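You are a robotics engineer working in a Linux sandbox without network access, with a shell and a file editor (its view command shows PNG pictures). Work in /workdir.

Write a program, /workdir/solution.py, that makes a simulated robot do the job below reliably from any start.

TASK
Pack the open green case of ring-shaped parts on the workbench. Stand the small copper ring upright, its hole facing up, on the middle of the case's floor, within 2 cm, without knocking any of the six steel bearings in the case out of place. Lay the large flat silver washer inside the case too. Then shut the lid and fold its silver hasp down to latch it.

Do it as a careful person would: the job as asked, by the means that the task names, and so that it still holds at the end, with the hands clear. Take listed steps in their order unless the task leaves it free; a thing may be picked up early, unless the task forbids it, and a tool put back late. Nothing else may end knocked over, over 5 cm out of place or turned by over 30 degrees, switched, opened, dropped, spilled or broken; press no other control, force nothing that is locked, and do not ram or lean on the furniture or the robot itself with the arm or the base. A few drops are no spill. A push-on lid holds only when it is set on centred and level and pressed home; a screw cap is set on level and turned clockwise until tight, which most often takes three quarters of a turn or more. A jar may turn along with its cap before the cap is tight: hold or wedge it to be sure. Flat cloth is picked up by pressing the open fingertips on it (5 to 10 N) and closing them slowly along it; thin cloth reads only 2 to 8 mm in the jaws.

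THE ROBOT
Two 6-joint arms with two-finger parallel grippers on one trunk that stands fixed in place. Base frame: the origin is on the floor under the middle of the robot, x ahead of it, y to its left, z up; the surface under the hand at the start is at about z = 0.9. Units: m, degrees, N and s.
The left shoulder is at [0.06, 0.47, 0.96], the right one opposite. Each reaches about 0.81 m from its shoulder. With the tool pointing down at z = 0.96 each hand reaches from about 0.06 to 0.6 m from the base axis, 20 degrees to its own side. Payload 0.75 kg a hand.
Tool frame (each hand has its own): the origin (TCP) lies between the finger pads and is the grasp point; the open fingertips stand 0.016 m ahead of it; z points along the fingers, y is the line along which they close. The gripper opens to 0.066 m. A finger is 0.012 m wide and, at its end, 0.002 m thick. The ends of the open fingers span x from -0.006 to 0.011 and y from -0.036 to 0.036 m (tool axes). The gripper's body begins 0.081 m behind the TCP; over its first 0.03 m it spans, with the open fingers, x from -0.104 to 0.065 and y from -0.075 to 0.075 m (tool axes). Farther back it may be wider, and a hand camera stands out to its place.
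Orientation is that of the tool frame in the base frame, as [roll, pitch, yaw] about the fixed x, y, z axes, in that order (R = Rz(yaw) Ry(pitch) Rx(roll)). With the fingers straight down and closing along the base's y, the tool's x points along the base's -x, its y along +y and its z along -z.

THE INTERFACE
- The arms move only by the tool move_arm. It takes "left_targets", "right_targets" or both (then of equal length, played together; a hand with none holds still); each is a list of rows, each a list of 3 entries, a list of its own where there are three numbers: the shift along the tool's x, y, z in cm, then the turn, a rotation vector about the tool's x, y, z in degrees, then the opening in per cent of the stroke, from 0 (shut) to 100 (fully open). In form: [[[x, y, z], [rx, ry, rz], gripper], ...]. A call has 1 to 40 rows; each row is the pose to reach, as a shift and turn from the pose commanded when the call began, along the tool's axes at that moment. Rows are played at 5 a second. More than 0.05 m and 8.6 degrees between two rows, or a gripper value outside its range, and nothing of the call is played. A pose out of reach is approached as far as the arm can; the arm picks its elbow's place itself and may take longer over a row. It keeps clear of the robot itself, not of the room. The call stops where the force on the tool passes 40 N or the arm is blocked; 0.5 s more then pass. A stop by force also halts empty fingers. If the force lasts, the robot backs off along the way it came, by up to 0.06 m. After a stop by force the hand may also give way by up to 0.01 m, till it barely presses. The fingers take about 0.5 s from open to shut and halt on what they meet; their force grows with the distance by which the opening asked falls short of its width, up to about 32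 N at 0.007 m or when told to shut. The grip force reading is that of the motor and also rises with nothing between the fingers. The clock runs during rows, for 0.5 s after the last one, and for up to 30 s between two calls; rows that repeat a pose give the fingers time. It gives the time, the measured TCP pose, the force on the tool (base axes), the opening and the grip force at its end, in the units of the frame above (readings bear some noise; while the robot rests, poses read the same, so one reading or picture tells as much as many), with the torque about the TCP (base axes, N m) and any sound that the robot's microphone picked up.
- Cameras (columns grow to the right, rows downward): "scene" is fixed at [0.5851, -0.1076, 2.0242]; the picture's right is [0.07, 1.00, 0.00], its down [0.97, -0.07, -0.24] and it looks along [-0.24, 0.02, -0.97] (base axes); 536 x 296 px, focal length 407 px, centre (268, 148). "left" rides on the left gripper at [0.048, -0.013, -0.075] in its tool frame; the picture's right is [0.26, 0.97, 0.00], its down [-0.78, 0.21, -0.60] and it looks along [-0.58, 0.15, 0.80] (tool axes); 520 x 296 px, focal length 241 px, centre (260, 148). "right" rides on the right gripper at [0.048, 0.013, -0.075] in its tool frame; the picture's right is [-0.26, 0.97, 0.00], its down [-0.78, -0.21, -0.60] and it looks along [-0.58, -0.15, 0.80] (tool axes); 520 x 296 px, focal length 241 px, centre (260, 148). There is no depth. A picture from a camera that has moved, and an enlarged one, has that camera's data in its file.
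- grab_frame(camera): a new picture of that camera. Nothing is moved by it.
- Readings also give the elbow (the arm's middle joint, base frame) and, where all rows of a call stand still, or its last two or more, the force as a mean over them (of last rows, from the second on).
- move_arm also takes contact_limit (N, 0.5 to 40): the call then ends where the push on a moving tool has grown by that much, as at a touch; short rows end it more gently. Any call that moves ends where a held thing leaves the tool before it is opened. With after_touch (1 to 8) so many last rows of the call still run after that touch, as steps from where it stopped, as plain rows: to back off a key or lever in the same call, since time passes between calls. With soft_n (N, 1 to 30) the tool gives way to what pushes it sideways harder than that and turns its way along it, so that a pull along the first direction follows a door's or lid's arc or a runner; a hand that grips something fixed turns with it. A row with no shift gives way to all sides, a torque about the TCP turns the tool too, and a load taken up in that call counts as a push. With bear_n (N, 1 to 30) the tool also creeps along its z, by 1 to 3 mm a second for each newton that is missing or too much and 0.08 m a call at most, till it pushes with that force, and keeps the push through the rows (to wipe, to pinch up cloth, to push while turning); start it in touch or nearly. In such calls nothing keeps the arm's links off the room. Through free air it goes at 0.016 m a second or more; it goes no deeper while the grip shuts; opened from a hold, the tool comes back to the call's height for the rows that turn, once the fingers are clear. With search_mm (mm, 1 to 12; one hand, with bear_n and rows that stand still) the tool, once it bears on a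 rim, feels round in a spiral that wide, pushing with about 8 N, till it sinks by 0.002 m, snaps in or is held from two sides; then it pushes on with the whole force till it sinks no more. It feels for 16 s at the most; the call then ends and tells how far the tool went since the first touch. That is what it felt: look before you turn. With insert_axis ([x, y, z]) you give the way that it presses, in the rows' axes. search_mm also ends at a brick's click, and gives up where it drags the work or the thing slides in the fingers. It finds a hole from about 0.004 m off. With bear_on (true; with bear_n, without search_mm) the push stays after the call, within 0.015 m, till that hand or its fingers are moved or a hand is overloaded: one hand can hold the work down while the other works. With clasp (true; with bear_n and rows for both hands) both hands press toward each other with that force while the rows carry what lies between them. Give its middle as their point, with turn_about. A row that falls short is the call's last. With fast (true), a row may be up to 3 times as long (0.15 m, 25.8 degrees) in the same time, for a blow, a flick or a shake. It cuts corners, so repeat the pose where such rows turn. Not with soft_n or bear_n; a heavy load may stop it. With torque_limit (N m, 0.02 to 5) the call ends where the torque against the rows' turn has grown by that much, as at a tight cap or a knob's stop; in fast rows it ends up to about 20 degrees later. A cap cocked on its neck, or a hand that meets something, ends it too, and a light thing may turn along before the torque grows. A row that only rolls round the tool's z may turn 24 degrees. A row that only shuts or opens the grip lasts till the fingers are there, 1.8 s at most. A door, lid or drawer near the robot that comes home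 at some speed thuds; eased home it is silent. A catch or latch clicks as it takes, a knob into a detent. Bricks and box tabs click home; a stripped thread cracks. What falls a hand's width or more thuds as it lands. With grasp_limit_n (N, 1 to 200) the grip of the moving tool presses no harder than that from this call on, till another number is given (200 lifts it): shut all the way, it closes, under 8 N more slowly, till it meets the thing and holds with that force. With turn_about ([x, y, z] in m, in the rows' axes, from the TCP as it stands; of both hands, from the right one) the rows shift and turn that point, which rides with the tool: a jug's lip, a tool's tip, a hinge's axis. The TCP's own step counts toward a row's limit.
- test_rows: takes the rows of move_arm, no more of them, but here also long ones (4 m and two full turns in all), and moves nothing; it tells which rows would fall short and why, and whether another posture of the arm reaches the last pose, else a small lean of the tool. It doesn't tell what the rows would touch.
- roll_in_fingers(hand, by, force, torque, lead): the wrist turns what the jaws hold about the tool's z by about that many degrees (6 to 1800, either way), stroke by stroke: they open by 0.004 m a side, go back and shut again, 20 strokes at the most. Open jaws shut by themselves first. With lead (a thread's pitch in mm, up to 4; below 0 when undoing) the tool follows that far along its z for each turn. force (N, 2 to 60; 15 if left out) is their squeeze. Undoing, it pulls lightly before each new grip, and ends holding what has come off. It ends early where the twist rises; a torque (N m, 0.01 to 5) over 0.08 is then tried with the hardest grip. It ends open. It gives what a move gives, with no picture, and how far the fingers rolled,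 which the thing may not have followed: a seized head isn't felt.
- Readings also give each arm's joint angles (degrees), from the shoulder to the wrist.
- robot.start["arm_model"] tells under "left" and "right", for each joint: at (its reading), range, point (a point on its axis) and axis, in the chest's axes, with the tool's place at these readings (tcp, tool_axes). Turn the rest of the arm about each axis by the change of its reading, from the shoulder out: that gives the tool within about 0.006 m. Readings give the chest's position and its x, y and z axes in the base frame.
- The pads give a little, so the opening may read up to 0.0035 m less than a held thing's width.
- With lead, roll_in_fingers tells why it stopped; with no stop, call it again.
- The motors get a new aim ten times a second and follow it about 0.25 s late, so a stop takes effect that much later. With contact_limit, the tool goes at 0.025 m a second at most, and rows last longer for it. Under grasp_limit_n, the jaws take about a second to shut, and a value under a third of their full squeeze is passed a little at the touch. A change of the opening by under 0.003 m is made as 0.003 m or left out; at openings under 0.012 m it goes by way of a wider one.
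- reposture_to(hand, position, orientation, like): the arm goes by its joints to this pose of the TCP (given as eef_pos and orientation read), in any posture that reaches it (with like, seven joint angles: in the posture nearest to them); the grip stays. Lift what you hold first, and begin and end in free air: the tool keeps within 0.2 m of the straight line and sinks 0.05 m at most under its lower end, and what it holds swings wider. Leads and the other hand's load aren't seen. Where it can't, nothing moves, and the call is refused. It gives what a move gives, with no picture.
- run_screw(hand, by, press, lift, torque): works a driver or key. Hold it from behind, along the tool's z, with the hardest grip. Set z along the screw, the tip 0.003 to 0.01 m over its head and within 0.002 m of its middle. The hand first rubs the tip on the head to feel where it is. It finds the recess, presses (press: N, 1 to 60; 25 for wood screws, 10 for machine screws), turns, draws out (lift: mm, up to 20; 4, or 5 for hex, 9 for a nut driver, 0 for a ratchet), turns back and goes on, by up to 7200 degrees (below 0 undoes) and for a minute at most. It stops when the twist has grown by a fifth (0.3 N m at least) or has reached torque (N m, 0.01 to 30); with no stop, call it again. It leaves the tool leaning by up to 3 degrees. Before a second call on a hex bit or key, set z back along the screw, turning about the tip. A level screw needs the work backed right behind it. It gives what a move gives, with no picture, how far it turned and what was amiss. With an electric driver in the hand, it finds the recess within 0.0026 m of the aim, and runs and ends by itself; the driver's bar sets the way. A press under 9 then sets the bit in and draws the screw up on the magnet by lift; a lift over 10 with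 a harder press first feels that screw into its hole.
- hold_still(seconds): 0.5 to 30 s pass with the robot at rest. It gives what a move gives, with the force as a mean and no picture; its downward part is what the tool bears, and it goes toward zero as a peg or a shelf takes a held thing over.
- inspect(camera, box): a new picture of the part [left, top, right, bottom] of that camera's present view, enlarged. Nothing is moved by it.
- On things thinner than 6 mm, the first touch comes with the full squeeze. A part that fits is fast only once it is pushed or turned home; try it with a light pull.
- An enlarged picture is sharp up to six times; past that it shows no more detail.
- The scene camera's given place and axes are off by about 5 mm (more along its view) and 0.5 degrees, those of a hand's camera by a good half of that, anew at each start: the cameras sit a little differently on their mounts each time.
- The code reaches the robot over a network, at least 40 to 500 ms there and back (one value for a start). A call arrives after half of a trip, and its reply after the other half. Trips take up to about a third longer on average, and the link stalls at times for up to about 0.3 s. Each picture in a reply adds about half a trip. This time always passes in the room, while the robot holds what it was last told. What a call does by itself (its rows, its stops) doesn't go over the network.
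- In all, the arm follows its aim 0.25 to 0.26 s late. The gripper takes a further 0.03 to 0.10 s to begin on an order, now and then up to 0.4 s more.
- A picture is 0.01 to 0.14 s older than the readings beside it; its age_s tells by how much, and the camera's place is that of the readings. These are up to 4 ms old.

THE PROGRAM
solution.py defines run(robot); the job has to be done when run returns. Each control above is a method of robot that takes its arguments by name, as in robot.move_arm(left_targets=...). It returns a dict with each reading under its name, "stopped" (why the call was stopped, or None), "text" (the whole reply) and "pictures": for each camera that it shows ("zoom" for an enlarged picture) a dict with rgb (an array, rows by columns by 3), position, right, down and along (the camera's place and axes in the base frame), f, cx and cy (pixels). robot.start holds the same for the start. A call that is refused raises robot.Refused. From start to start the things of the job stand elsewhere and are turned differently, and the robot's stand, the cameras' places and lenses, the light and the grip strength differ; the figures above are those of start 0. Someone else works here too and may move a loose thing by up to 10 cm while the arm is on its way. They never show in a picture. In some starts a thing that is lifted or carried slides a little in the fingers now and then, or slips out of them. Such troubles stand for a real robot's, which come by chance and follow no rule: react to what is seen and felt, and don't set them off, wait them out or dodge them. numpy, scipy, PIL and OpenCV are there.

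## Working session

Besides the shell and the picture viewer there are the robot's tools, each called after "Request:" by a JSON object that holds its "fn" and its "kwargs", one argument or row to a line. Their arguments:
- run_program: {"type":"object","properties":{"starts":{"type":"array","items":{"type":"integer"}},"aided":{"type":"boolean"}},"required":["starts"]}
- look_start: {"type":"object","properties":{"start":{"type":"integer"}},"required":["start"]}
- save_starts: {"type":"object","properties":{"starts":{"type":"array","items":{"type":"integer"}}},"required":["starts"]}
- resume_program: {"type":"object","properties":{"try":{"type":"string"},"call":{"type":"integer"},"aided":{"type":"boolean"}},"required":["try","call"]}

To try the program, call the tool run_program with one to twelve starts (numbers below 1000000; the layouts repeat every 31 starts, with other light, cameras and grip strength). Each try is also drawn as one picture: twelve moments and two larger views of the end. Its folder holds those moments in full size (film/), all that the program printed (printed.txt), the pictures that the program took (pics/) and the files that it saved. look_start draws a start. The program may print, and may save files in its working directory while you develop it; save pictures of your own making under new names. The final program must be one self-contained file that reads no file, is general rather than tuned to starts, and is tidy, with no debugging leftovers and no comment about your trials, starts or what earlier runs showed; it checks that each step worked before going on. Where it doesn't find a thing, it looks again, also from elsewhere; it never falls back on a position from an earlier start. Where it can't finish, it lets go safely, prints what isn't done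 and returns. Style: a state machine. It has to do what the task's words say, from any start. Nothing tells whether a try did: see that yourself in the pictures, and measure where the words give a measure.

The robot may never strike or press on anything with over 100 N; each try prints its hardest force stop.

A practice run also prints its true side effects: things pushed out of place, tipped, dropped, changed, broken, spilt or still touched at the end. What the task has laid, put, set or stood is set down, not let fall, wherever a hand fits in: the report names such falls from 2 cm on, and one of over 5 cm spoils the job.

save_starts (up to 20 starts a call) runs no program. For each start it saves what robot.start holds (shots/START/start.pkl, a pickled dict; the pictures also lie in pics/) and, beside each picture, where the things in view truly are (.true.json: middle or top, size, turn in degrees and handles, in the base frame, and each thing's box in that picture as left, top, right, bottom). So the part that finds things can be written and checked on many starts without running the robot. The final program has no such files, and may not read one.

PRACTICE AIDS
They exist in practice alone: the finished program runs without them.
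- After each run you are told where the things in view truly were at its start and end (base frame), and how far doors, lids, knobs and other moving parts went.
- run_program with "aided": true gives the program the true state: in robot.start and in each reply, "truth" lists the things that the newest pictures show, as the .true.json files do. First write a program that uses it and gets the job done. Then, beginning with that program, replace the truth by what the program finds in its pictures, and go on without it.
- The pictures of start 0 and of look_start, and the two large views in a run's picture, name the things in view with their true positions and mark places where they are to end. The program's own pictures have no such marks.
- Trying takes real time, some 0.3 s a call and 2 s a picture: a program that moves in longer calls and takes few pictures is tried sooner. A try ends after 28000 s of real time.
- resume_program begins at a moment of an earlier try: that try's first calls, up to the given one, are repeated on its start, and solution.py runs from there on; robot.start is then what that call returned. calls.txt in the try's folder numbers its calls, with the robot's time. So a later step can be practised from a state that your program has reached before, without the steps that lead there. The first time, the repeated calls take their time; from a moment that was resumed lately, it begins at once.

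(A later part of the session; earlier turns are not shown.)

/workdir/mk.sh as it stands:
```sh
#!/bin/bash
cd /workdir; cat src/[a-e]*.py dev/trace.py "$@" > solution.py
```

Request:
{"fn": "run_program", "kwargs": {
  "starts": [5,7],
  "aided": true
}}

```text
start 5: the program ran to its end; ended at 187 s after 134 calls; force stops 0; side effects: fender washer was dropped, not set down; fender washer was let fall 6 cm into its place; picture: runs/017_start5/film.png
truly, at the start (base frame, m): copper ferrule middle [0.545, -0.212, 0.908], turned -100.0 degrees; bearing case top [0.45, 0.05, 0.905], turned -90.0 degrees; ball bearing middle [0.41, 0.05, 0.908], turned -87.0 degrees; ball bearing middle [0.485, 0.05, 0.908], turned -95.0 degrees; fender washer middle [0.31, 0.265, 0.901], turned -68.0 degrees; bearing case lid middle [0.57, 0.049, 1.027], turned to 110.0 degrees (shut 0.0, open 110.0); bearing case hasp middle [0.606, 0.05, 1.125], turned to 80.0 degrees (shut 0.0, open 80.0); brass knob middle [0.4, -0.28, 0.913], turned 0.0 degrees; moisture meter switch middle [0.577, 0.421, 0.93], slid to -0.0 (shut 0.0, open 0.012); moisture meter middle [0.569, 0.468, 0.913], turned 100.0 degrees; walnut serving board middle [0.63, -0.56, 0.91], turned 90.0 degrees; bar clamp middle [0.6, 0.759, 0.912], turned 0.0 degrees; ball bearing middle [0.41, 0.13, 0.908], turned -93.0 degrees; shelf beam middle [0.62, -0.27, 0.93], turned 90.0 degrees; cordless driver direction switch middle [0.691, 0.269, 1.07], slid to 0.0 (shut 0.0, open 0.008)
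truly, at the end (base frame, m): copper ferrule middle [0.545, -0.212, 0.908], turned -100.0 degrees; bearing case top [0.45, 0.05, 0.905], turned -90.0 degrees; ball bearing middle [0.41, 0.05, 0.908], turned -87.0 degrees; ball bearing middle [0.485, 0.05, 0.908], turned -95.0 degrees; fender washer middle [0.364, 0.319, 0.901], turned -67.0 degrees; bearing case lid middle [0.57, 0.049, 1.027], turned to 110.0 degrees (shut 0.0, open 110.0); bearing case hasp middle [0.606, 0.05, 1.125], turned to 80.0 degrees (shut 0.0, open 80.0); brass knob middle [0.4, -0.28, 0.913], turned 0.0 degrees; moisture meter middle [0.569, 0.468, 0.913], turned 100.0 degrees
truly, parts that move: bearing case lid turns from 0 (shut) to 110 (open) degrees: 110 at the start, 110 to 110 on the way, 110 at the end; bearing case hasp turns from 0 (shut) to 80 (open) degrees: 80 at the start, 80 to 80 on the way, 80 at the end; moisture meter switch slides from 0 (shut) to 12 (open) mm: -0 at the start, -0 to -0 on the way, -0 at the end; cordless driver direction switch slides from 0 (shut) to 8 (open) mm: 0 at the start, 0 to 0 on the way, 0 at the end; started nail slides from 0 (shut) to 25 (open) mm: 0 at the start, 0 to 0 on the way, 0 at the end; centre top bench drawer slides from 0 (shut) to 380 (open) mm: 0 at the start, 0 to 0 on the way, 0 at the end; cordless driver trigger slides from 0 (shut) to 8 (open) mm: -0 at the start, -0 to -0 on the way, -0 at the end
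10 (315, 10) True 4
30 (330, 30) True 1
-25 (330, -25) False 0
0 (345, 0) True all
18 (0, 18) True all
35 (315, 35) True 1
Done: the ring and the washer are in the case, the lid is shut and the hasp is latched.

start 7: the program ran to its end; ended at 219 s after 154 calls; force stops 0; side effects: none; picture: runs/017_start7/film.png
truly, at the start (base frame, m): bearing case top [0.45, 0.05, 0.905], turned -90.0 degrees; ball bearing middle [0.41, 0.05, 0.908], turned -87.0 degrees; ball bearing middle [0.485, 0.05, 0.908], turned -95.0 degrees; fender washer middle [0.45, 0.24, 0.901], turned 159.0 degrees; bearing case lid middle [0.57, 0.049, 1.027], turned to 110.0 degrees (shut 0.0, open 110.0); bearing case hasp middle [0.606, 0.05, 1.125], turned to 80.0 degrees (shut 0.0, open 80.0); brass knob middle [0.4, -0.28, 0.913], turned 0.0 degrees; moisture meter switch middle [0.577, 0.421, 0.93], slid to -0.0 (shut 0.0, open 0.012); moisture meter middle [0.569, 0.468, 0.913], turned 100.0 degrees; started nail middle [0.62, -0.35, 0.975], slid to 0.0 (shut 0.0, open 0.025); cordless driver chuck middle [0.63, 0.276, 1.094], turned to -0.0 degrees (shut 0.0, open 360.0); walnut serving board middle [0.63, -0.56, 0.91], turned 90.0 degrees; bar clamp middle [0.6, 0.759, 0.912], turned 0.0 degrees; ball bearing middle [0.41, 0.13, 0.908], turned -93.0 degrees; shelf beam middle [0.62, -0.27, 0.93], turned 90.0 degrees
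truly, at the end (base frame, m): bearing case top [0.45, 0.05, 0.905], turned -90.0 degrees; ball bearing middle [0.41, 0.05, 0.908], turned -87.0 degrees; ball bearing middle [0.485, 0.05, 0.908], turned -95.0 degrees; fender washer middle [0.365, 0.325, 0.901], turned 172.0 degrees; bearing case lid middle [0.57, 0.049, 1.027], turned to 110.0 degrees (shut 0.0, open 110.0); bearing case hasp middle [0.606, 0.05, 1.125], turned to 80.0 degrees (shut 0.0, open 80.0); brass knob middle [0.4, -0.28, 0.913], turned 0.0 degrees; moisture meter switch middle [0.577, 0.421, 0.93], slid to -0.0 (shut 0.0, open 0.012); moisture meter middle [0.569, 0.468, 0.913], turned 100.0 degrees
truly, parts that move: bearing case lid turns from 0 (shut) to 110 (open) degrees: 110 at the start, 110 to 110 on the way, 110 at the end; bearing case hasp turns from 0 (shut) to 80 (open) degrees: 80 at the start, 80 to 80 on the way, 80 at the end; moisture meter switch slides from 0 (shut) to 12 (open) mm: -0 at the start, -0 to -0 on the way, -0 at the end; started nail slides from 0 (shut) to 25 (open) mm: 0 at the start, 0 to 0 on the way, 0 at the end; cordless driver chuck turns from 0 (shut) to 360 (open) degrees: -0 at the start, -0 to -0 on the way, -0 at the end; old nail slides from 0 (shut) to 25 (open) mm: 16 at the start, 16 to 16 on the way, 16 at the end; centre top bench drawer slides from 0 (shut) to 380 (open) mm: 0 at the start, 0 to 0 on the way, 0 at the end; cordless driver trigger slides from 0 (shut) to 8 (open) mm: -0 at the start, -0 to -0 on the way, -0 at the end
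10 (300, 10) True all
30 (330, 30) True all
-25 (330, -25) True all
0 (330, 0) False 0
18 (330, 18) True all
35 (330, 35) True all
Done: the ring and the washer are in the case, the lid is shut and the hasp is latched.
```

```bash
cd /workdir && ./mk.sh && wc -l src/*.py solution.py && cat src/a_head.py src/b_cam.py src/c1_case.py
```

```text
    78 src/a_head.py
   187 src/b_cam.py
    72 src/c1_case.py
   169 src/c2_find.py
   284 src/d_arm.py
   196 src/e1_plan.py
   417 src/e2_job.py
  1458 solution.py
  2861 total
"""Pack the bearing case: stand the copper ring in it, add the washer, shut the lid, latch the hasp.

All places are kept in the frame of a top view of the bench that is stitched from the scene camera.
Each hand finds its true pose in that frame by matching its own camera against the wood's grain.
"""
from dataclasses import dataclass

import cv2
import numpy as np
from scipy.optimize import least_squares
from scipy.spatial.transform import Rotation as Rot

UP = np.array([0.0, 0.0, 1.0])
BENCH_Z = 0.9
WORK_AREA = (0.25, -0.56), (0.70, 0.62)

# The parts (m).
RING_R, RING_H = 0.010, 0.016
WASHER_R, WASHER_H = 0.018, 0.002
BEARING_R, BEARING_H = 0.011, 0.007
CASE_X, CASE_Y, CASE_H, CASE_WALL = 0.085, 0.130, 0.048, 0.007
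FLOOR_Z = BENCH_Z + 0.005
LID_T = 0.012
HASP_PIVOT = np.array([-0.088, 0.0, BENCH_Z + 0.057])
HASP_LENGTH, HASP_OPEN = 0.030, 80

# The hand (m, tool axes).
STROKE = 0.066
TIP = np.array([0.0032, 0.0, 0.016])
TIP_HALF = 0.0048
WRIST_BACK = 0.2
TIP_SKIN = 0.002
WRIST_REACH = 0.585
CARRY_Z = BENCH_Z + 0.086
PRESS = 0.006


def unit(v):
    return v / np.linalg.norm(v)


def apart(a, b):
    """Level distance."""
    return np.linalg.norm((a - b)[..., :2], axis=-1)


def turn(axis, degrees):
    return Rot.from_euler(axis, degrees, degrees=True).as_matrix()


def rotvec(R):
    return Rot.from_matrix(R).as_rotvec()


def rotmat(v):
    return Rot.from_rotvec(v).as_matrix()


def tool_axes(heading, lean):
    """Tool with level jaws; its fingers point down and, by lean, along heading (the tool's -x)."""
    return turn("z", heading) @ turn("y", 180 - lean)


def pointing(fingers, ahead):
    """Tool whose fingers point the given way, with its -x as near to ahead as may be."""
    z = unit(np.array(fingers, float))
    x = unit((z @ ahead) * z - ahead)
    return np.stack([x, np.cross(z, x), z], 1)


def box(xs, ys, zs):
    return np.array([(x, y, z) for x in xs for y in ys for z in zs], float)


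def grow(mask, size):
    return cv2.dilate(mask.astype(np.uint8), np.ones((size, size), np.uint8)) > 0


# ---------------------------------------------------------------- pictures

class View:
    """A picture with its pinhole camera."""

    def __init__(self, rgb, pos, axes, f, centre):
        self.rgb, self.pos, self.axes, self.f, self.centre = rgb, pos, axes, f, centre

    @classmethod
    def of(cls, pic):
        axes = Rot.from_matrix(np.stack([pic["right"], pic["down"], pic["along"]], 1)).as_matrix()
        centre = np.array([pic["cx"], pic["cy"]]) - 0.5
        return cls(np.asarray(pic["rgb"], np.uint8), np.array(pic["position"], float), axes, pic["f"], centre)

    def placed(self, pos, axes):
        return View(self.rgb, pos, axes, self.f, self.centre)

    def pixels(self, points):
        q = (np.asarray(points, float) - self.pos) @ self.axes
        return self.centre + self.f * q[..., :2] / np.maximum(q[..., 2:], 1e-3)

    def on_level(self, pixels, z):
        q = (np.asarray(pixels, float) - self.centre) / self.f
        ray = np.concatenate([q, np.ones_like(q[..., :1])], -1) @ self.axes.T
        return self.pos + ray * (z - self.pos[2]) / np.minimum(ray[..., 2:], -1e-3)

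    def shows(self, points, margin=1):
        uv = self.pixels(points)
        return np.all((uv >= margin) & (uv <= np.array(self.rgb.shape[1::-1]) - 1 - margin), -1)

    def sample(self, image, points):
        uv = np.clip(self.pixels(points), -1e4, 1e4).astype(np.float32)
        return cv2.remap(image, uv[..., 0], uv[..., 1], cv2.INTER_LINEAR, borderMode=cv2.BORDER_REPLICATE)

    def cover(self, solids):
        """Mask of the pixels that the convex solids hide."""
        mask = np.zeros(self.rgb.shape[:2], np.uint8)
        for solid in solids:
            uv = np.clip(self.pixels(solid), -5000, 5000).round().astype(np.int32)
            cv2.fillConvexPoly(mask, cv2.convexHull(uv), 1)
        return mask > 0


def level_grid(corner, shape, z, cell=0.001):
    i, j = np.meshgrid(np.arange(shape[0]), np.arange(shape[1]), indexing="ij")
    return np.stack([corner[0] + i * cell, corner[1] + j * cell, np.full(i.shape, z)], -1)


def tones(rgb):
    """Log brightness, red over green and green over blue."""
    r, g, b = np.moveaxis(np.log(rgb.astype(np.float32) + 8), -1, 0)
    return (r + g + b) / 3, r - g, g - b


def is_green(rgb):
    _, red, yellow = tones(rgb)
    return (red < -0.15) & (yellow > -0.3 * red - 0.02)


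def outside_by(view, solids, pixels):
    """Signed distance of the pixels from the joint outline of convex solids."""
    distances = []
    for solid in solids:
        uv = view.pixels(solid)
        hull = uv[cv2.convexHull(uv.astype(np.float32), returnPoints=False)[:, 0]]
        edge = np.roll(hull, -1, 0) - hull
        normal = edge[:, ::-1] * [1, -1] / np.maximum(np.linalg.norm(edge, axis=1, keepdims=True), 1e-9)
        distances.append((pixels @ normal.T - (hull * normal).sum(1)).max(1))
    return np.min(distances, 0)


def fit_outline(view, pixels, solids_of, guess, steps, slacks):
    """Parameters at which the solids' outline runs through the pixels, and the misses left."""
    x = np.array(guess, float) / steps
    for slack in slacks:
        fit = least_squares(lambda p: outside_by(view, solids_of(p * steps), pixels), x,
                            loss="cauchy", f_scale=slack, max_nfev=25)
        x = fit.x
    return x * steps, np.abs(fit.fun)


def outline_of(mask, fine=1):
    """Outer border of a mask that is fine times the picture's size, without the picture's frame."""
    contours, _ = cv2.findContours(mask.astype(np.uint8), cv2.RETR_EXTERNAL, cv2.CHAIN_APPROX_NONE)
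    if not contours:
        return np.zeros((0, 2))
    points = np.concatenate(contours)[:, 0]
    inner = np.all((points > 0) & (points < np.array(mask.shape[::-1]) - 1), 1)
    return (points[inner] + 0.5) / fine - 0.5


def enlarge(image, fine):
    return cv2.resize(image, None, fx=fine, fy=fine, interpolation=cv2.INTER_CUBIC)


def grain(rgb, valid):
    """Fine texture of a top view, free of light and shade."""
    light, weight = tones(rgb)[0], valid.astype(np.float32)

    def blur(sigma):
        return cv2.GaussianBlur(light * weight, (0, 0), sigma) / (cv2.GaussianBlur(weight, (0, 0), sigma) + 1e-4)
    return np.clip(blur(1.0) - blur(5.0), -0.15, 0.15) * weight


class BenchMap:
    """Top view of the bench, one cell a millimetre."""
    CORNER, SHAPE, PATCH = np.array([0.2, -0.62]), (520, 1240), 12

    def __init__(self):
        self.grid = level_grid(self.CORNER, self.SHAPE, BENCH_Z)
        self.rgb = np.zeros(self.SHAPE + (3,), np.uint8)
        self.seen = np.zeros(self.SHAPE, bool)
        self.grain = np.zeros(self.SHAPE, np.float32)

    def add(self, view, hidden=None):
        new = view.shows(self.grid)
        if hidden is not None:
            new &= view.sample(hidden.astype(np.float32), self.grid) < 0.01
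        self.rgb[new] = view.sample(view.rgb, self.grid)[new]
        self.seen |= new

    def finish(self):
        self.grain = grain(self.rgb, self.seen & ~grow(is_green(self.rgb), 7))

    def matches(self, view, free, reach):
        """Pixels of the view, and the places on the bench whose grain they show."""
        half = self.PATCH
        middle = (view.pos[:2] + 0.05 * view.axes[:2, 2] - self.CORNER) * 1000
        (i0, j0), (i1, j1) = (np.clip(middle + d, 0, self.SHAPE).astype(int) for d in (-200, 200))
        grid = self.grid[i0:i1, j0:j1]
        ray = grid - view.pos
        valid = view.shows(grid) & (view.sample(free.astype(np.float32), grid) > 0.99)
        valid &= -ray[..., 2] > 0.45 * np.linalg.norm(ray, axis=-1)
        seen = grain(view.sample(cv2.GaussianBlur(view.rgb, (0, 0), 0.6), grid), valid)
        filled = cv2.boxFilter(valid.astype(np.float32), -1, (2 * half + 1,) * 2, borderType=cv2.BORDER_CONSTANT)
        pixels, places = [], []
        for i, j in np.argwhere(filled[half:-half:8, half:-half:8] > 0.85) * 8:
            a, b = max(0, i0 + i - reach), max(0, j0 + j - reach)
            window = self.grain[a:i0 + i + 2 * half + reach + 1, b:j0 + j + 2 * half + reach + 1]
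            score = cv2.matchTemplate(window, seen[i:i + 2 * half + 1, j:j + 2 * half + 1], cv2.TM_CCOEFF_NORMED)
            peak = sharp_peak(score)
            if peak is not None:
                pixels.append(view.pixels(grid[i + half, j + half]))
                places.append(self.CORNER + (peak + [a + half, b + half]) / 1000)
        return np.reshape(pixels, (-1, 2)), np.reshape(places, (-1, 2))

    def register(self, view, free, pivot, doubt):
        """Shift and turn about pivot that set the view right, or None; doubt is (m, rad) of the guess."""
        prior = np.diag(1 / np.repeat(doubt, 3) ** 2)
        x = np.zeros(6)

        def moved(x):
            R = rotmat(x[3:])
            return view.placed(pivot + x[:3] + R @ (view.pos - pivot), R @ view.axes)

        def misses(x):
            return moved(x).on_level(pixels, BENCH_Z)[:, :2] - places

        for reach, slacks in ((int(8 + 2500 * doubt[0]), (0.005, 0.003, 0.0015)), (8, (0.0015,)), (4, (0.0007,))):
            pixels, places = self.matches(moved(x), free, reach)
            if len(pixels) < 15:
                return None
            if reach > 8:
                miss = misses(x)
                x[:2] -= miss[np.argmax((np.linalg.norm(miss[:, None] - miss, axis=2) < 0.005).sum(1))]
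            for slack in np.repeat(slacks, 4):
                miss = misses(x)
                weight = 0.5 / slack / (1 + (miss ** 2).sum(1, keepdims=True) / slack ** 2)
                J = np.stack([((misses(x + 1e-5 * d) - miss) * weight).ravel() / 1e-5 for d in np.eye(6)], 1)
                x = x - np.linalg.solve(J.T @ J + prior, J.T @ (miss * weight).ravel() + prior @ x)
        good = np.linalg.norm(misses(x), axis=1) < 0.001
        return x if good.sum() >= 15 and good.mean() > 0.6 else None


def sharp_peak(score):
    """Place of a correlation's peak, if that is high and sharp both ways."""
    i, j = np.unravel_index(np.argmax(score), score.shape)
    if score[i, j] < 0.6 or not (0 < i < score.shape[0] - 1 and 0 < j < score.shape[1] - 1):
        return None
    n = score[i - 1:i + 2, j - 1:j + 2].astype(float)
    mixed = (n[0, 2] + n[2, 0] - n[0, 0] - n[2, 2]) / 4
    bend = np.array([[2 * n[1, 1] - n[0, 1] - n[2, 1], mixed], [mixed, 2 * n[1, 1] - n[1, 0] - n[1, 2]]])
    if np.linalg.eigvalsh(bend)[0] < 0.012:
        return None
    return np.array([i, j]) + np.linalg.solve(bend, [(n[2, 1] - n[0, 1]) / 2, (n[1, 2] - n[1, 0]) / 2])


# ---------------------------------------------------------------- finding things

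class Case:
    """The case: its middle, its yaw and the lid's angle (degrees). Its own x points to the hinge."""

    def __init__(self, x, y, yaw, lid=0.0):
        self.middle, self.yaw, self.lid = np.array([x, y, 0.0]), yaw, lid
        self.axes = turn("z", yaw)

    def world(self, points):
        return self.middle + np.asarray(points, float) @ self.axes.T

    def local(self, points):
        return (np.asarray(points, float) - self.middle) @ self.axes

    def lid_frame(self, angle):
        """Hinge point and axes: from the hinge to the free edge, along the hinge, out of the lid's top."""
        a = np.radians(angle)
        axes = np.array([[-np.cos(a), 0, np.sin(a)], [0, 1, 0], [np.sin(a), 0, np.cos(a)]])
        return self.world([CASE_X, 0, BENCH_Z + CASE_H]), self.axes @ axes

    def solids(self):
        hinge, axes = self.lid_frame(self.lid)
        return [self.world(box((-CASE_X, CASE_X), (-CASE_Y, CASE_Y), (BENCH_Z, BENCH_Z + CASE_H))),
                hinge + box((0, 2 * CASE_X), (-CASE_Y, CASE_Y), (0, LID_T)) @ axes.T]

    def hasp_solids(self, angle):
        parts = (box((-0.001, 0.001), (-0.011, 0.011), (-HASP_LENGTH, 0)),
                 box((-0.011, 0), (-0.009, 0.009), (-HASP_LENGTH, 0.002 - HASP_LENGTH)))
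        return [self.world(HASP_PIVOT + part @ turn("y", angle).T) for part in parts]

    def holds(self, points):
        return np.all(np.abs(self.local(points)[..., :2]) < [CASE_X - CASE_WALL, CASE_Y - CASE_WALL], -1)

    def ground(self, point):
        return FLOOR_Z if self.holds(point) else BENCH_Z


def find_case(view, hidden, shut=False):
    """Fit the case's outline to the largest green patch; None if it does not fit."""
    green = cv2.morphologyEx(is_green(cv2.GaussianBlur(view.rgb, (0, 0), 0.7)).astype(np.uint8),
                             cv2.MORPH_CLOSE, np.ones((3, 3), np.uint8))
    count, labels, stats, centres = cv2.connectedComponentsWithStats(green)
    if count < 2:
        return None
    largest = 1 + np.argmax(stats[1:, cv2.CC_STAT_AREA])
    patch = labels == largest
    pixels = outline_of(enlarge(patch.astype(np.float32), 2) > 0.5, 2)
    pixels = pixels[~hidden[tuple(pixels.round().astype(int).T[::-1])]]
    x, y, _ = view.on_level(centres[largest], BENCH_Z + CASE_H)
    if shut:
        pixels = pixels[view.on_level(pixels, BENCH_Z + CASE_H)[:, 0] < x + 0.7 * CASE_X]
    if len(pixels) < 100:
        return None
    pixels = pixels[::len(pixels) // 300 + 1]
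    per_mm = 0.001 * view.f / np.linalg.norm(view.pos - [x, y, BENCH_Z])
    best, best_score = None, 0.0
    for lid in [0] if shut else [110, 60, 10]:
        for yaw in (0, -30, 30):
            count = 3 if shut else 4
            fit, miss = fit_outline(view, pixels, lambda p: Case(*p).solids(), (x - 0.0003 * lid, y, yaw, lid)[:count],
                                    np.array([0.01, 0.01, 4, 5])[:count], per_mm * np.array([15, 4, 1.5]))
            model = view.cover(Case(*fit).solids()) & ~hidden
            filled = (model & patch).sum() / max((model | patch & ~hidden).sum(), 1)
            score = np.mean(miss < 1 + 2 * per_mm) * (filled > 0.6) * (-15 < Case(*fit).lid < 125)
            if score > best_score:
                best, best_score = Case(*fit), score
            if best_score > 0.85:
                return best
    return best if best_score > 0.55 else None
```

```bash
cd /workdir && cat src/c2_find.py src/d_arm.py
```

```text
class Part:
    """The ring or the washer: the place under its middle and, for a ring that lies, its axis' heading."""

    def __init__(self, foot, lying=None, clarity=0.0):
        self.foot, self.lying, self.clarity = np.array(foot, float), lying, clarity


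def on_bench(points, back_margin=0.0):
    return np.all((points[..., :2] > WORK_AREA[0]) & (points[..., :2] < np.subtract(WORK_AREA[1], (back_margin, 0))), -1)


def spokes(count=24):
    angles = np.arange(count) * 2 * np.pi / count
    return np.stack([np.cos(angles), np.sin(angles)], 1)


def shifted(image, cells):
    return np.roll(image, -np.round(cells).astype(int), (0, 1))


def tube(middle, axes, radius, length):
    """A cylinder along the last of the axes."""
    rim = radius * spokes(16) @ axes[:, :2].T
    return np.vstack([middle + rim + end * length / 2 * axes[:, 2] for end in (-1, 1)])


def ring_solid(part):
    if part.lying is None:
        return tube(part.foot + UP * RING_H / 2, np.eye(3), RING_R, RING_H)
    return tube(part.foot + UP * RING_R, turn("z", part.lying) @ turn("y", 90), RING_R, RING_H)


def standing_ring(view, light, foot):
    """The ring near foot whose bright rim and dark hole face up, or None."""
    cell, half = 0.0005, 50
    above = view.on_level(view.pixels(foot + UP * RING_H / 2), foot[2] + RING_H / 2)
    grid = level_grid(above - half * cell, (2 * half + 1,) * 2, foot[2] + RING_H, cell)
    top = view.sample(light, grid)
    step = [shifted(top, u * 0.89 * RING_R / cell) - shifted(top, u * 0.64 * RING_R / cell) for u in spokes()]
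    score = (np.percentile(step, 15, axis=0) + np.mean(step, 0))[25:-25, 25:-25] / 2
    i, j = np.unravel_index(np.argmax(score), score.shape)
    return Part(grid[i + 25, j + 25] - UP * RING_H, clarity=score[i, j]) if score[i, j] > 0.3 else None


def lying_ring(view, light, patch, ground):
    """The ring on its side that fills the patch, or None. Its axis runs along the streaks of light on it."""
    hull = cv2.convexHull(np.argwhere(patch)[:, ::-1].astype(np.int32))
    filled = cv2.fillConvexPoly(np.zeros(patch.shape, np.uint8), hull, 1) > 0
    middle = view.on_level(np.argwhere(filled).mean(0)[::-1], ground + RING_R)
    along, around = np.meshgrid(np.linspace(-0.3, 0.3, 7) * RING_H, np.linspace(-0.9, 0.9, 13))
    best, best_score = None, 0.0
    for heading in range(0, 180, 5):
        axis = turn("z", heading)[:, 0]
        across = unit(np.cross(axis, view.pos - middle))
        barrel = np.stack([along, RING_R * np.sin(around), RING_R * np.cos(around)], -1)
        shade = view.sample(light, middle + barrel @ np.stack([axis, across, np.cross(across, axis)]))
        ring = Part(middle - UP * RING_R, heading)
        model = view.cover([ring_solid(ring)])
        overlap = (model & filled).sum() / (model | filled).sum()
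        score = overlap - 0.5 * shade.std(1).mean() / (shade.std() + 0.03)
        if overlap > 0.6 and score > best_score:
            best, best_score = ring, score
    return best


def find_rings(view, hidden, case):
    """All copper patches of the ring's size and shape."""
    light, red, yellow = tones(cv2.GaussianBlur(view.rgb, (0, 0), 0.6))
    wood = ~hidden & (red > 0) & (yellow > 0.05)
    redder = red - (np.median(red[wood]) if wood.mean() > 0.1 else 0.15)
    copper = (redder > 0.2) & (yellow < 1.6 * red) & ~hidden
    per_mm = 0.001 * view.f / (view.pos[2] - BENCH_Z)
    count, labels, stats, centres = cv2.connectedComponentsWithStats(grow(copper, 3 + 2 * int(per_mm)).astype(np.uint8))
    rings = []
    for label in range(1, count):
        foot = view.on_level(centres[label], BENCH_Z + RING_H / 2)
        foot = view.on_level(centres[label], case.ground(foot) + RING_H / 2) - UP * RING_H / 2
        width = 2 * RING_R * view.f / np.linalg.norm(view.pos - foot)
        if not (on_bench(foot, 0.06) and 8 < width and 0.6 * width < stats[label, 2:4].max() < 2 * width + 3):
            continue
        patch = copper & (labels == label)
        ring = standing_ring(view, light, foot)
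        if ring is None or np.mean(grow(view.cover([ring_solid(ring)]), 3 + int(width / 8))[patch]) < 0.85:
            whole = not grow(patch, 5)[hidden].any() and view.shows(foot, 0.6 * width)
            ring = lying_ring(view, light, patch, foot[2]) if whole and redder[patch].max() > 0.35 else None
        if ring is not None:
            rings.append(ring)
    return rings


def find_washers(view, hidden, case, around, level, radius):
    """Plain grey discs of the washer's size with a hole, within radius of around; the clearest first."""
    half = int(1000 * radius) + 20
    grid = level_grid(around - half / 1000, (2 * half + 1,) * 2, level + WASHER_H)
    valid = view.shows(grid) & (view.sample(hidden.astype(np.float32), grid) < 0.01) & on_bench(grid)
    if valid.sum() < 1000:
        return []
    (i0, j0), (i1, j1) = np.argwhere(valid).min(0), np.argwhere(valid).max(0) + 1
    grid, valid = grid[i0:i1, j0:j1], valid[i0:i1, j0:j1]
    light, red, yellow = (view.sample(tone, grid) for tone in tones(cv2.GaussianBlur(view.rgb, (0, 0), 0.7)))
    di, dj = np.gradient(np.stack([light, 2.5 * red, 1.5 * yellow], -1), axis=(0, 1))
    weight = ~grow(~valid, 3)
    even, mixed, total = (cv2.GaussianBlur(t.sum(-1) * weight, (0, 0), 0.8)
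                          for t in (di * di - dj * dj, 2 * di * dj, di * di + dj * dj))

    def edge(radius):
        return np.sqrt([np.maximum(shifted((c * c - s * s) * even + 2 * c * s * mixed, radius * np.array([c, s])), 0)
                        for c, s in spokes()])

    rim = np.sort(edge(980 * WASHER_R), 0)[4:12].mean(0)
    face = np.sqrt(np.median([shifted(total, 600 * WASHER_R * u) for u in spokes(12)], 0))
    score = rim / (face + 0.006) * valid
    washers = []
    for _ in range(4):
        i, j = np.unravel_index(np.argmax(score), score.shape)
        if score[i, j] < 1.2:
            break
        distance = apart(grid, grid[i, j])
        holed = np.sqrt(total[distance < 0.005].mean()) > 1.8 * (face[i, j] + 0.006)
        if holed and abs(np.median(red[valid & (distance < WASHER_R - 0.003)])) < 0.22:
            top = view.on_level(view.pixels(grid[i, j]), case.ground(grid[i, j]) + WASHER_H)
            washers.append(Part(top - UP * WASHER_H, clarity=score[i, j]))
        score[distance < 2 * WASHER_R] = 0
    return washers


def find_bearings(view, hidden, case):
    """Middles of the round things of a bearing's size on the case's floor, in the case's own axes."""
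    local = level_grid((-CASE_X, -CASE_Y), (int(2000 * CASE_X), int(2000 * CASE_Y)), FLOOR_Z + BEARING_H / 2)
    grid = case.world(local)
    other = view.sample((~is_green(cv2.GaussianBlur(view.rgb, (0, 0), 0.7)) & ~hidden).astype(np.float32), grid)
    inner, outer = (np.mean([shifted(other, 1000 * radius * u) for u in spokes()], 0)
                    for radius in (0.75 * BEARING_R, 1.45 * BEARING_R))
    score = cv2.GaussianBlur(inner - outer, (0, 0), 1.5) * case.holds(grid)
    bearings = []
    while score.max() > 0.6:
        bearings.append(local[np.unravel_index(np.argmax(score), score.shape)])
        score[apart(local, bearings[-1]) < 2 * BEARING_R] = 0
    return bearings


def find_hasp(view, hidden, case):
    """The hasp's angle, from its outline on the shut case's green wall; None if that does not fit."""
    other = enlarge((~is_green(cv2.GaussianBlur(view.rgb, (0, 0), 0.6))).astype(np.float32), 2) > 0.5
    other = cv2.morphologyEx(other.astype(np.uint8), cv2.MORPH_OPEN, np.ones((13, 13), np.uint8))
    pixels = outline_of(other & (enlarge(view.cover(case.solids()).astype(np.float32), 2) > 0.5), 2)
    reach = grow(view.cover([np.vstack(case.hasp_solids(0) + case.hasp_solids(HASP_OPEN))]), 17) & ~hidden
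    pixels = pixels[reach[tuple(pixels.round().astype(int).T[::-1])]][::2]
    if len(pixels) < 50:
        return None
    sideways = view.axes[:, :2]
    fits = [fit_outline(view, pixels, lambda p: [solid + sideways @ p[1:] for solid in case.hasp_solids(p[0])],
                        (angle, 0, 0), np.array([5, 0.002, 0.002]), (4, 1)) for angle in (0, 40, HASP_OPEN)]
    fit, miss = min(fits, key=lambda fit: np.minimum(fit[1], 3).mean())
    return fit[0] if np.mean(miss < 1.5) > 0.7 and np.linalg.norm(fit[1:]) < 0.012 else None


def find_clutter(bench):
    """Cells of the map that are neither wood nor the green case."""
    light, red, yellow = tones(cv2.GaussianBlur(bench.rgb, (0, 0), 1.2))
    known = bench.seen & on_bench(bench.grid) & ~grow(is_green(bench.rgb), 9)
    if not known.any():
        return known
    light, red, yellow = (tone - np.median(tone[known]) for tone in (light, red, yellow))
    odd = known & ((np.abs(red) > 0.17) | (yellow > 0.3) | (yellow < -0.2) & (light < -0.5))
    _, labels, stats, _ = cv2.connectedComponentsWithStats(grow(odd, 5).astype(np.uint8))
    return odd & (stats[:, 2:4].max(1) > 22)[labels]


# ---------------------------------------------------------------- arms

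def finger_solids(opening, length):
    """The last length of both fingers (tool axes)."""
    solids = []
    for side in (-1, 1):
        parts = []
        for back, thick in ((0.0, 0.002), (min(length, 0.03), 0.002 + 0.56 * min(length, 0.03)),
                            (length, 0.002 + min(0.56 * length, 0.03))):
            half = TIP_HALF + 0.175 * back
            parts.append(box((TIP[0] - half, TIP[0] + half), side * (opening / 2 + np.array([0, thick])),
                             (TIP[2] - back,)))
        solids.append(np.concatenate(parts))
    return solids


def hand_solids(p, R, opening):
    """Fingers, their rail, the bracket, the camera and the motor."""
    parts = finger_solids(opening, 0.06) + [
        box((-0.02, 0.025), np.array([-1, 1]) * (opening / 2 + 0.038), (-0.081, -0.044)),
        box((-0.03, 0.036), (-0.075, 0.075), (-0.11, -0.081)),
        box((-0.118, -0.03), (-0.024, 0.024), (-0.15, -0.085)),
        box((0.036, 0.065), (-0.035, 0.035), (-0.1, -0.063)),
        box((-0.035, 0.035), (-0.035, 0.035), (-0.23, -0.11))]
    return [p + part @ R.T for part in parts]


class Chain:
    """Kinematics of one arm."""

    def __init__(self, model, chest):
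        self.used = [i for i, axis in enumerate(model["axis"]) if np.any(axis)]
        self.zero = np.radians(model["at"])[self.used]
        self.limits = np.radians(model["range"])[self.used]
        self.axes = np.array([unit(np.array(model["axis"][i])) for i in self.used])
        self.points = np.array(model["point"])[self.used] + chest
        self.tcp = np.array(model["tcp"]) + chest
        self.tool = Rot.from_matrix(np.transpose(model["tool_axes"])).as_matrix()

    def forward(self, q):
        """TCP, tool axes, the joints' points and the Jacobian."""
        R, t, axes, points = np.eye(3), np.zeros(3), [], []
        for axis, point, Q in zip(self.axes, self.points, rotmat(self.axes * (q - self.zero)[:, None])):
            axes.append(R @ axis)
            points.append(R @ point + t)
            t, R = t + R @ (point - Q @ point), R @ Q
        tcp, axes, points = R @ self.tcp + t, np.array(axes), np.array(points)
        return tcp, R @ self.tool, points, np.vstack([np.cross(axes, tcp - points).T, axes.T])

    def inverse(self, p, R, q):
        for _ in range(12):
            tcp, axes, _, J = self.forward(q)
            miss = np.r_[p - tcp, rotvec(R @ axes.T)]
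            if np.abs(miss).max() < 2e-5:
                break
            q = q + np.clip(np.linalg.solve(J.T @ J + 2e-5 * np.eye(6), J.T @ miss), -0.4, 0.4)
        return q, J

    def posture(self, p, R):
        """Joint angles for a pose, with the elbow up and the wrist bent forward."""
        wrist = p - WRIST_BACK * R[:, 2] - self.points[1]
        swing = np.arctan2(wrist[1], wrist[0]) * self.axes[0][2]
        q = np.array([swing, 0.3, 1.4, 0.0, 1.2, 0.0])
        q[5] = rotvec(R @ self.forward(q)[1].T) @ self.forward(q)[3][3:, 5]
        for _ in range(3):
            q, _ = self.inverse(p, R, q)
        if q[4] < 0:
            q = q + [0, 0, 0, np.pi, -2 * q[4], np.pi]
        return (q + np.pi) % (2 * np.pi) - np.pi

    def allows(self, p, R):
        q = self.posture(p, R)
        within = np.all((q > self.limits[:, 0] + 0.1) & (q < self.limits[:, 1] - 0.1))
        return within and q[4] > 0.25 and np.linalg.norm(self.forward(q)[0] - p) < 0.002


class Offset:
    """Shift and turn from a hand's reading to its true pose on the map.

    It is put down to an offset in each joint and to the map's own shift and turn, fitted to all looks so far.
    """
    SPREAD = np.r_[np.radians([0.2, 0.4, 0.7, 1.8, 1.5, 1.8]), 0.02, 0.02, 0.003, 0.01]
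    NOISE = np.repeat([0.001, 0.004], 3)

    def __init__(self, chain):
        self.chain = chain
        self.weight, self.evidence = np.diag(self.SPREAD ** -2.0), np.zeros(10)
        self.causes, self.unexplained = np.zeros(10), np.zeros(6)

    def effects(self, q):
        tcp, _, _, J = self.chain.forward(q)
        return np.c_[J, np.eye(6, 3), np.r_[np.cross(UP, tcp), UP]]

    def at(self, q):
        offset = self.effects(q) @ self.causes + self.unexplained
        return offset[:3], rotmat(offset[3:])

    def learn(self, q, shift, twist):
        offset, effects = np.r_[shift, rotvec(twist)], self.effects(q)
        self.weight += effects.T / self.NOISE ** 2 @ effects
        self.evidence += effects.T / self.NOISE ** 2 @ offset
        self.causes = np.linalg.solve(self.weight, self.evidence)
        self.unexplained = offset - effects @ self.causes


class Arm:
    """One arm, driven by true poses in the frame of the bench map."""

    def __init__(self, robot, side, bench):
        self.robot, self.side, self.bench = robot, side, bench
        self.chain = Chain(robot.start["arm_model"][side], np.array(robot.start["chest position"]))
        self.shoulder, self.offset, self.placed_at = self.chain.points[1], Offset(self.chain), None
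        self.take_in(robot.start)
        self.aim, self.adrift = self.read, False
        self.rest = (self.shoulder + [0.15, 0, 0.2], tool_axes(0, 0))
        self.grip, self.taken_at = self.opening, None
        self.way, self.trim = np.zeros(6), np.zeros(6)
        given = View.of(robot.start["pictures"][side])
        p, R = self.read
        self.mount = (R.T @ (given.pos - p), R.T @ given.axes)
        self.mount_known = False
        self.calibrate_mount(given)

    def take_in(self, reply):
        side = self.side
        self.read = (np.array(reply[side + "_eef_pos"], float), turn("xyz", reply[side + "_orientation"]))
        self.joints = np.radians(reply[side + "_joint angles"])[self.chain.used]
        self.shift, self.twist = self.offset.at(self.joints)
        self.opening = reply[side + "_opening"]

    @property
    def pose(self):
        return self.read[0] + self.shift, self.twist @ self.read[1]

    @property
    def is_gripping(self):
        return self.grip == 0 and self.opening > 0.006

    def solids(self):
        joints = self.chain.forward(self.joints)[2] + self.shift
        cube = box(*[(-0.045, 0.045)] * 3)
        return hand_solids(*self.pose, self.opening) + [np.vstack([a + cube, b + cube]) for a, b in zip(joints, joints[1:])]

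    def stretch(self, p, R):
        """Distance from the shoulder to the wrist."""
        return np.linalg.norm(p - self.shift - WRIST_BACK * R[:, 2] - self.shoulder)

    def bearing_of(self, point):
        return np.degrees(np.arctan2(*(point - self.shoulder)[1::-1]))

    def calibrate_mount(self, view):
        """Find the camera's true place on the hand from the outline of the fingertips."""
        view = view.placed(*self.mount)
        tips = finger_solids(self.opening, 0.012)
        near = grow(view.cover(tips), 41)
        red = view.rgb[..., 0]
        level = 0.5 * (np.percentile(red[near], 8) + np.percentile(red[near], 70))
        pixels = outline_of(enlarge(red, 3) < level, 3)
        pixels = pixels[near[tuple(pixels.round().astype(int).T[::-1])]][::2]
        if len(pixels) < 50:
            return
        fingers = finger_solids(self.opening, 0.03)
        offset, miss = fit_outline(view, pixels, lambda x: [f - x for f in fingers], np.zeros(3), 0.001, (6, 2, 0.7))
        if np.mean(miss < 1.0) > 0.6 and np.linalg.norm(offset) < 0.013:
            self.mount, self.mount_known = (self.mount[0] + offset, self.mount[1]), True

    def hand_view(self, view):
        p, R = self.pose
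        return view.placed(p + R @ self.mount[0], R @ self.mount[1])

    def unhidden(self, view):
        """Pixels of the hand's camera that the fingers leave free."""
        bulk = [box((-0.02, 0.03), side * (self.opening / 2 + np.array([0, 0.04])), (-0.06, -0.04)) for side in (-1, 1)]
        return ~grow(view.placed(*self.mount).cover(finger_solids(self.opening, 0.06) + bulk), 9)

    def look(self):
        """Take a picture and correct the hand's pose by it, if it shows enough of the bench."""
        view = View.of(self.robot.grab_frame(camera=self.side)["pictures"][self.side])
        if not self.mount_known and self.opening > 0.03:
            self.calibrate_mount(view)
        free = self.unhidden(view) & ~grow(is_green(view.rgb), 7)
        moved = np.inf if self.placed_at is None else (
            np.linalg.norm(self.read[0] - self.placed_at[0])
            + 0.2 * np.linalg.norm(rotvec(self.read[1] @ self.placed_at[1].T)))
        doubt = np.minimum([0.016, 0.08], np.array([0.001, 0.004]) + moved * np.array([0.025, 0.1]))
        fix = self.bench.register(self.hand_view(view), free, self.pose[0], doubt)
        if fix is not None:
            self.shift, self.twist, self.placed_at = self.shift + fix[:3], rotmat(fix[3:]) @ self.twist, self.read
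            self.offset.learn(self.joints, self.shift, self.twist)
        return self.hand_view(view)

    def lead(self, reach):
        """Joint angles by which the command runs ahead, against the joints' friction."""
        lead = 0.15 * self.way
        lead[1] = -4.1 * reach if self.way[1] < 0 else -0.1
        lead[2] = -0.5 if self.way[2] < 0 else 0.2
        return np.radians(lead) + self.trim

    def commands(self, poses, step):
        """Commanded poses, one a row, that take the hand through the true poses.

        The TCP goes straight; over a wide turn the tool turns as even motions of the joints would turn it.
        """
        p0, R0 = self.read
        q, _ = self.chain.inverse(p0, R0, self.joints)
        result = []
        for p, R in poses:
            wide = np.linalg.norm(rotvec(R0.T @ R)) > 0.5
            q0, q1 = q, self.chain.posture(p - self.shift, R)
            shift, twist = self.offset.at(q1)
            p, R = p - shift, twist.T @ R
            swing = rotvec(R0.T @ R)
            angle = max(np.linalg.norm(swing), wide * np.abs(q1 - q0).max())
            count = int(max(np.linalg.norm(p - p0) / step, angle / min(4 * step, 0.125))) + 1
            for t in np.arange(1, count + 1) / count:
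                pt = p0 + t * (p - p0)
                Rt = self.chain.forward(q0 + t * (q1 - q0))[1] if wide and t < 1 else R0 @ rotmat(t * swing)
                wrist = pt - WRIST_BACK * Rt[:, 2] - self.shoulder
                pt = pt - unit(wrist) * max(0, np.linalg.norm(wrist) - WRIST_REACH - 0.005)
                last, (q, J) = q, self.chain.inverse(pt, Rt, q)
                self.way = np.where(np.abs(q - last) > 0.001, np.sign(q - last), self.way)
                ahead = J @ self.lead(np.linalg.norm((pt - self.shoulder)[:2]))
                result.append((pt + ahead[:3], rotmat(ahead[3:]) @ Rt))
            p0, R0 = p, R
        return result

    def play(self, commands, **options):
        """Send commanded poses as rows. False if the call was cut short."""
        rows, (p0, R0) = [], self.aim
        for p, R in commands:
            swing = rotvec(R0.T @ R)
            count = int(max(np.linalg.norm(p - p0) / 0.045, np.linalg.norm(swing) / 0.14)) + 1
            rows += [(p0 + t * (p - p0), R0 @ rotmat(t * swing)) for t in np.arange(1, count + 1) / count]
            p0, R0 = p, R
        percent = float(np.clip(100 * self.grip / STROKE, 0, 100))
        for first in range(0, len(rows), 40):
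            part, (p0, R0) = rows[first:first + 40], self.aim
            targets = [[(R0.T @ (p - p0) * 100).tolist(), np.degrees(rotvec(R0.T @ R)).tolist(), percent]
                       for p, R in part]
            reply = self.robot.move_arm(**{self.side + "_targets": targets}, **options)
            self.take_in(reply)
            self.aim = part[-1]
            if reply["stopped"] or "out of reach" in reply["text"]:
                self.aim, self.way, self.trim, self.adrift = self.read, np.zeros(6), np.zeros(6), True
                return False
        return True

    def move(self, *poses, step=0.025, **options):
        commands = self.commands(poses, step)
        return self.play(commands + commands[-1:], **options)

    def bear_down(self, newtons):
        """Press straight down, and keep pressing till the hand is moved."""
        self.adrift = True
        return self.play([self.aim] * 8, bear_n=newtons, bear_on=True, insert_axis=(-self.aim[1].T @ UP).tolist())

    def anchor(self):
        """In free air, make the commanded pose known again after a stop or a press has shifted it."""
        if self.adrift:
            p, R = self.read
            angles = Rot.from_matrix(R).as_euler("xyz", degrees=True)
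            self.take_in(self.robot.reposture_to(hand=self.side, position=p.tolist(), orientation=angles.tolist()))
            self.aim, self.way, self.trim, self.adrift = (p, R), np.zeros(6), np.zeros(6), False

    def settle(self, p, R, within=0.002, tries=3):
        """Work off what the soft joints leave between the hand and the pose, in free air."""
        for _ in range(tries):
            here, axes = self.pose
            miss = np.r_[p - here, rotvec(R @ axes.T)]
            if np.linalg.norm(miss * [1, 1, 0.3, 0.1, 0.1, 0.1]) < within:
                break
            J = self.chain.forward(self.joints)[3]
            change = np.linalg.solve(J.T @ J + 2e-5 * np.eye(6), J.T @ miss)
            gain = np.where(change * self.way < 0, 0.4, 0.9)
            self.trim = np.clip(self.trim + gain * change, -0.025, 0.025)
            if not self.move((p, R)):
                return False
        return True

    def set_grip(self, opening, **options):
        self.grip = opening
        return self.play([self.aim] * 2, **options)
```

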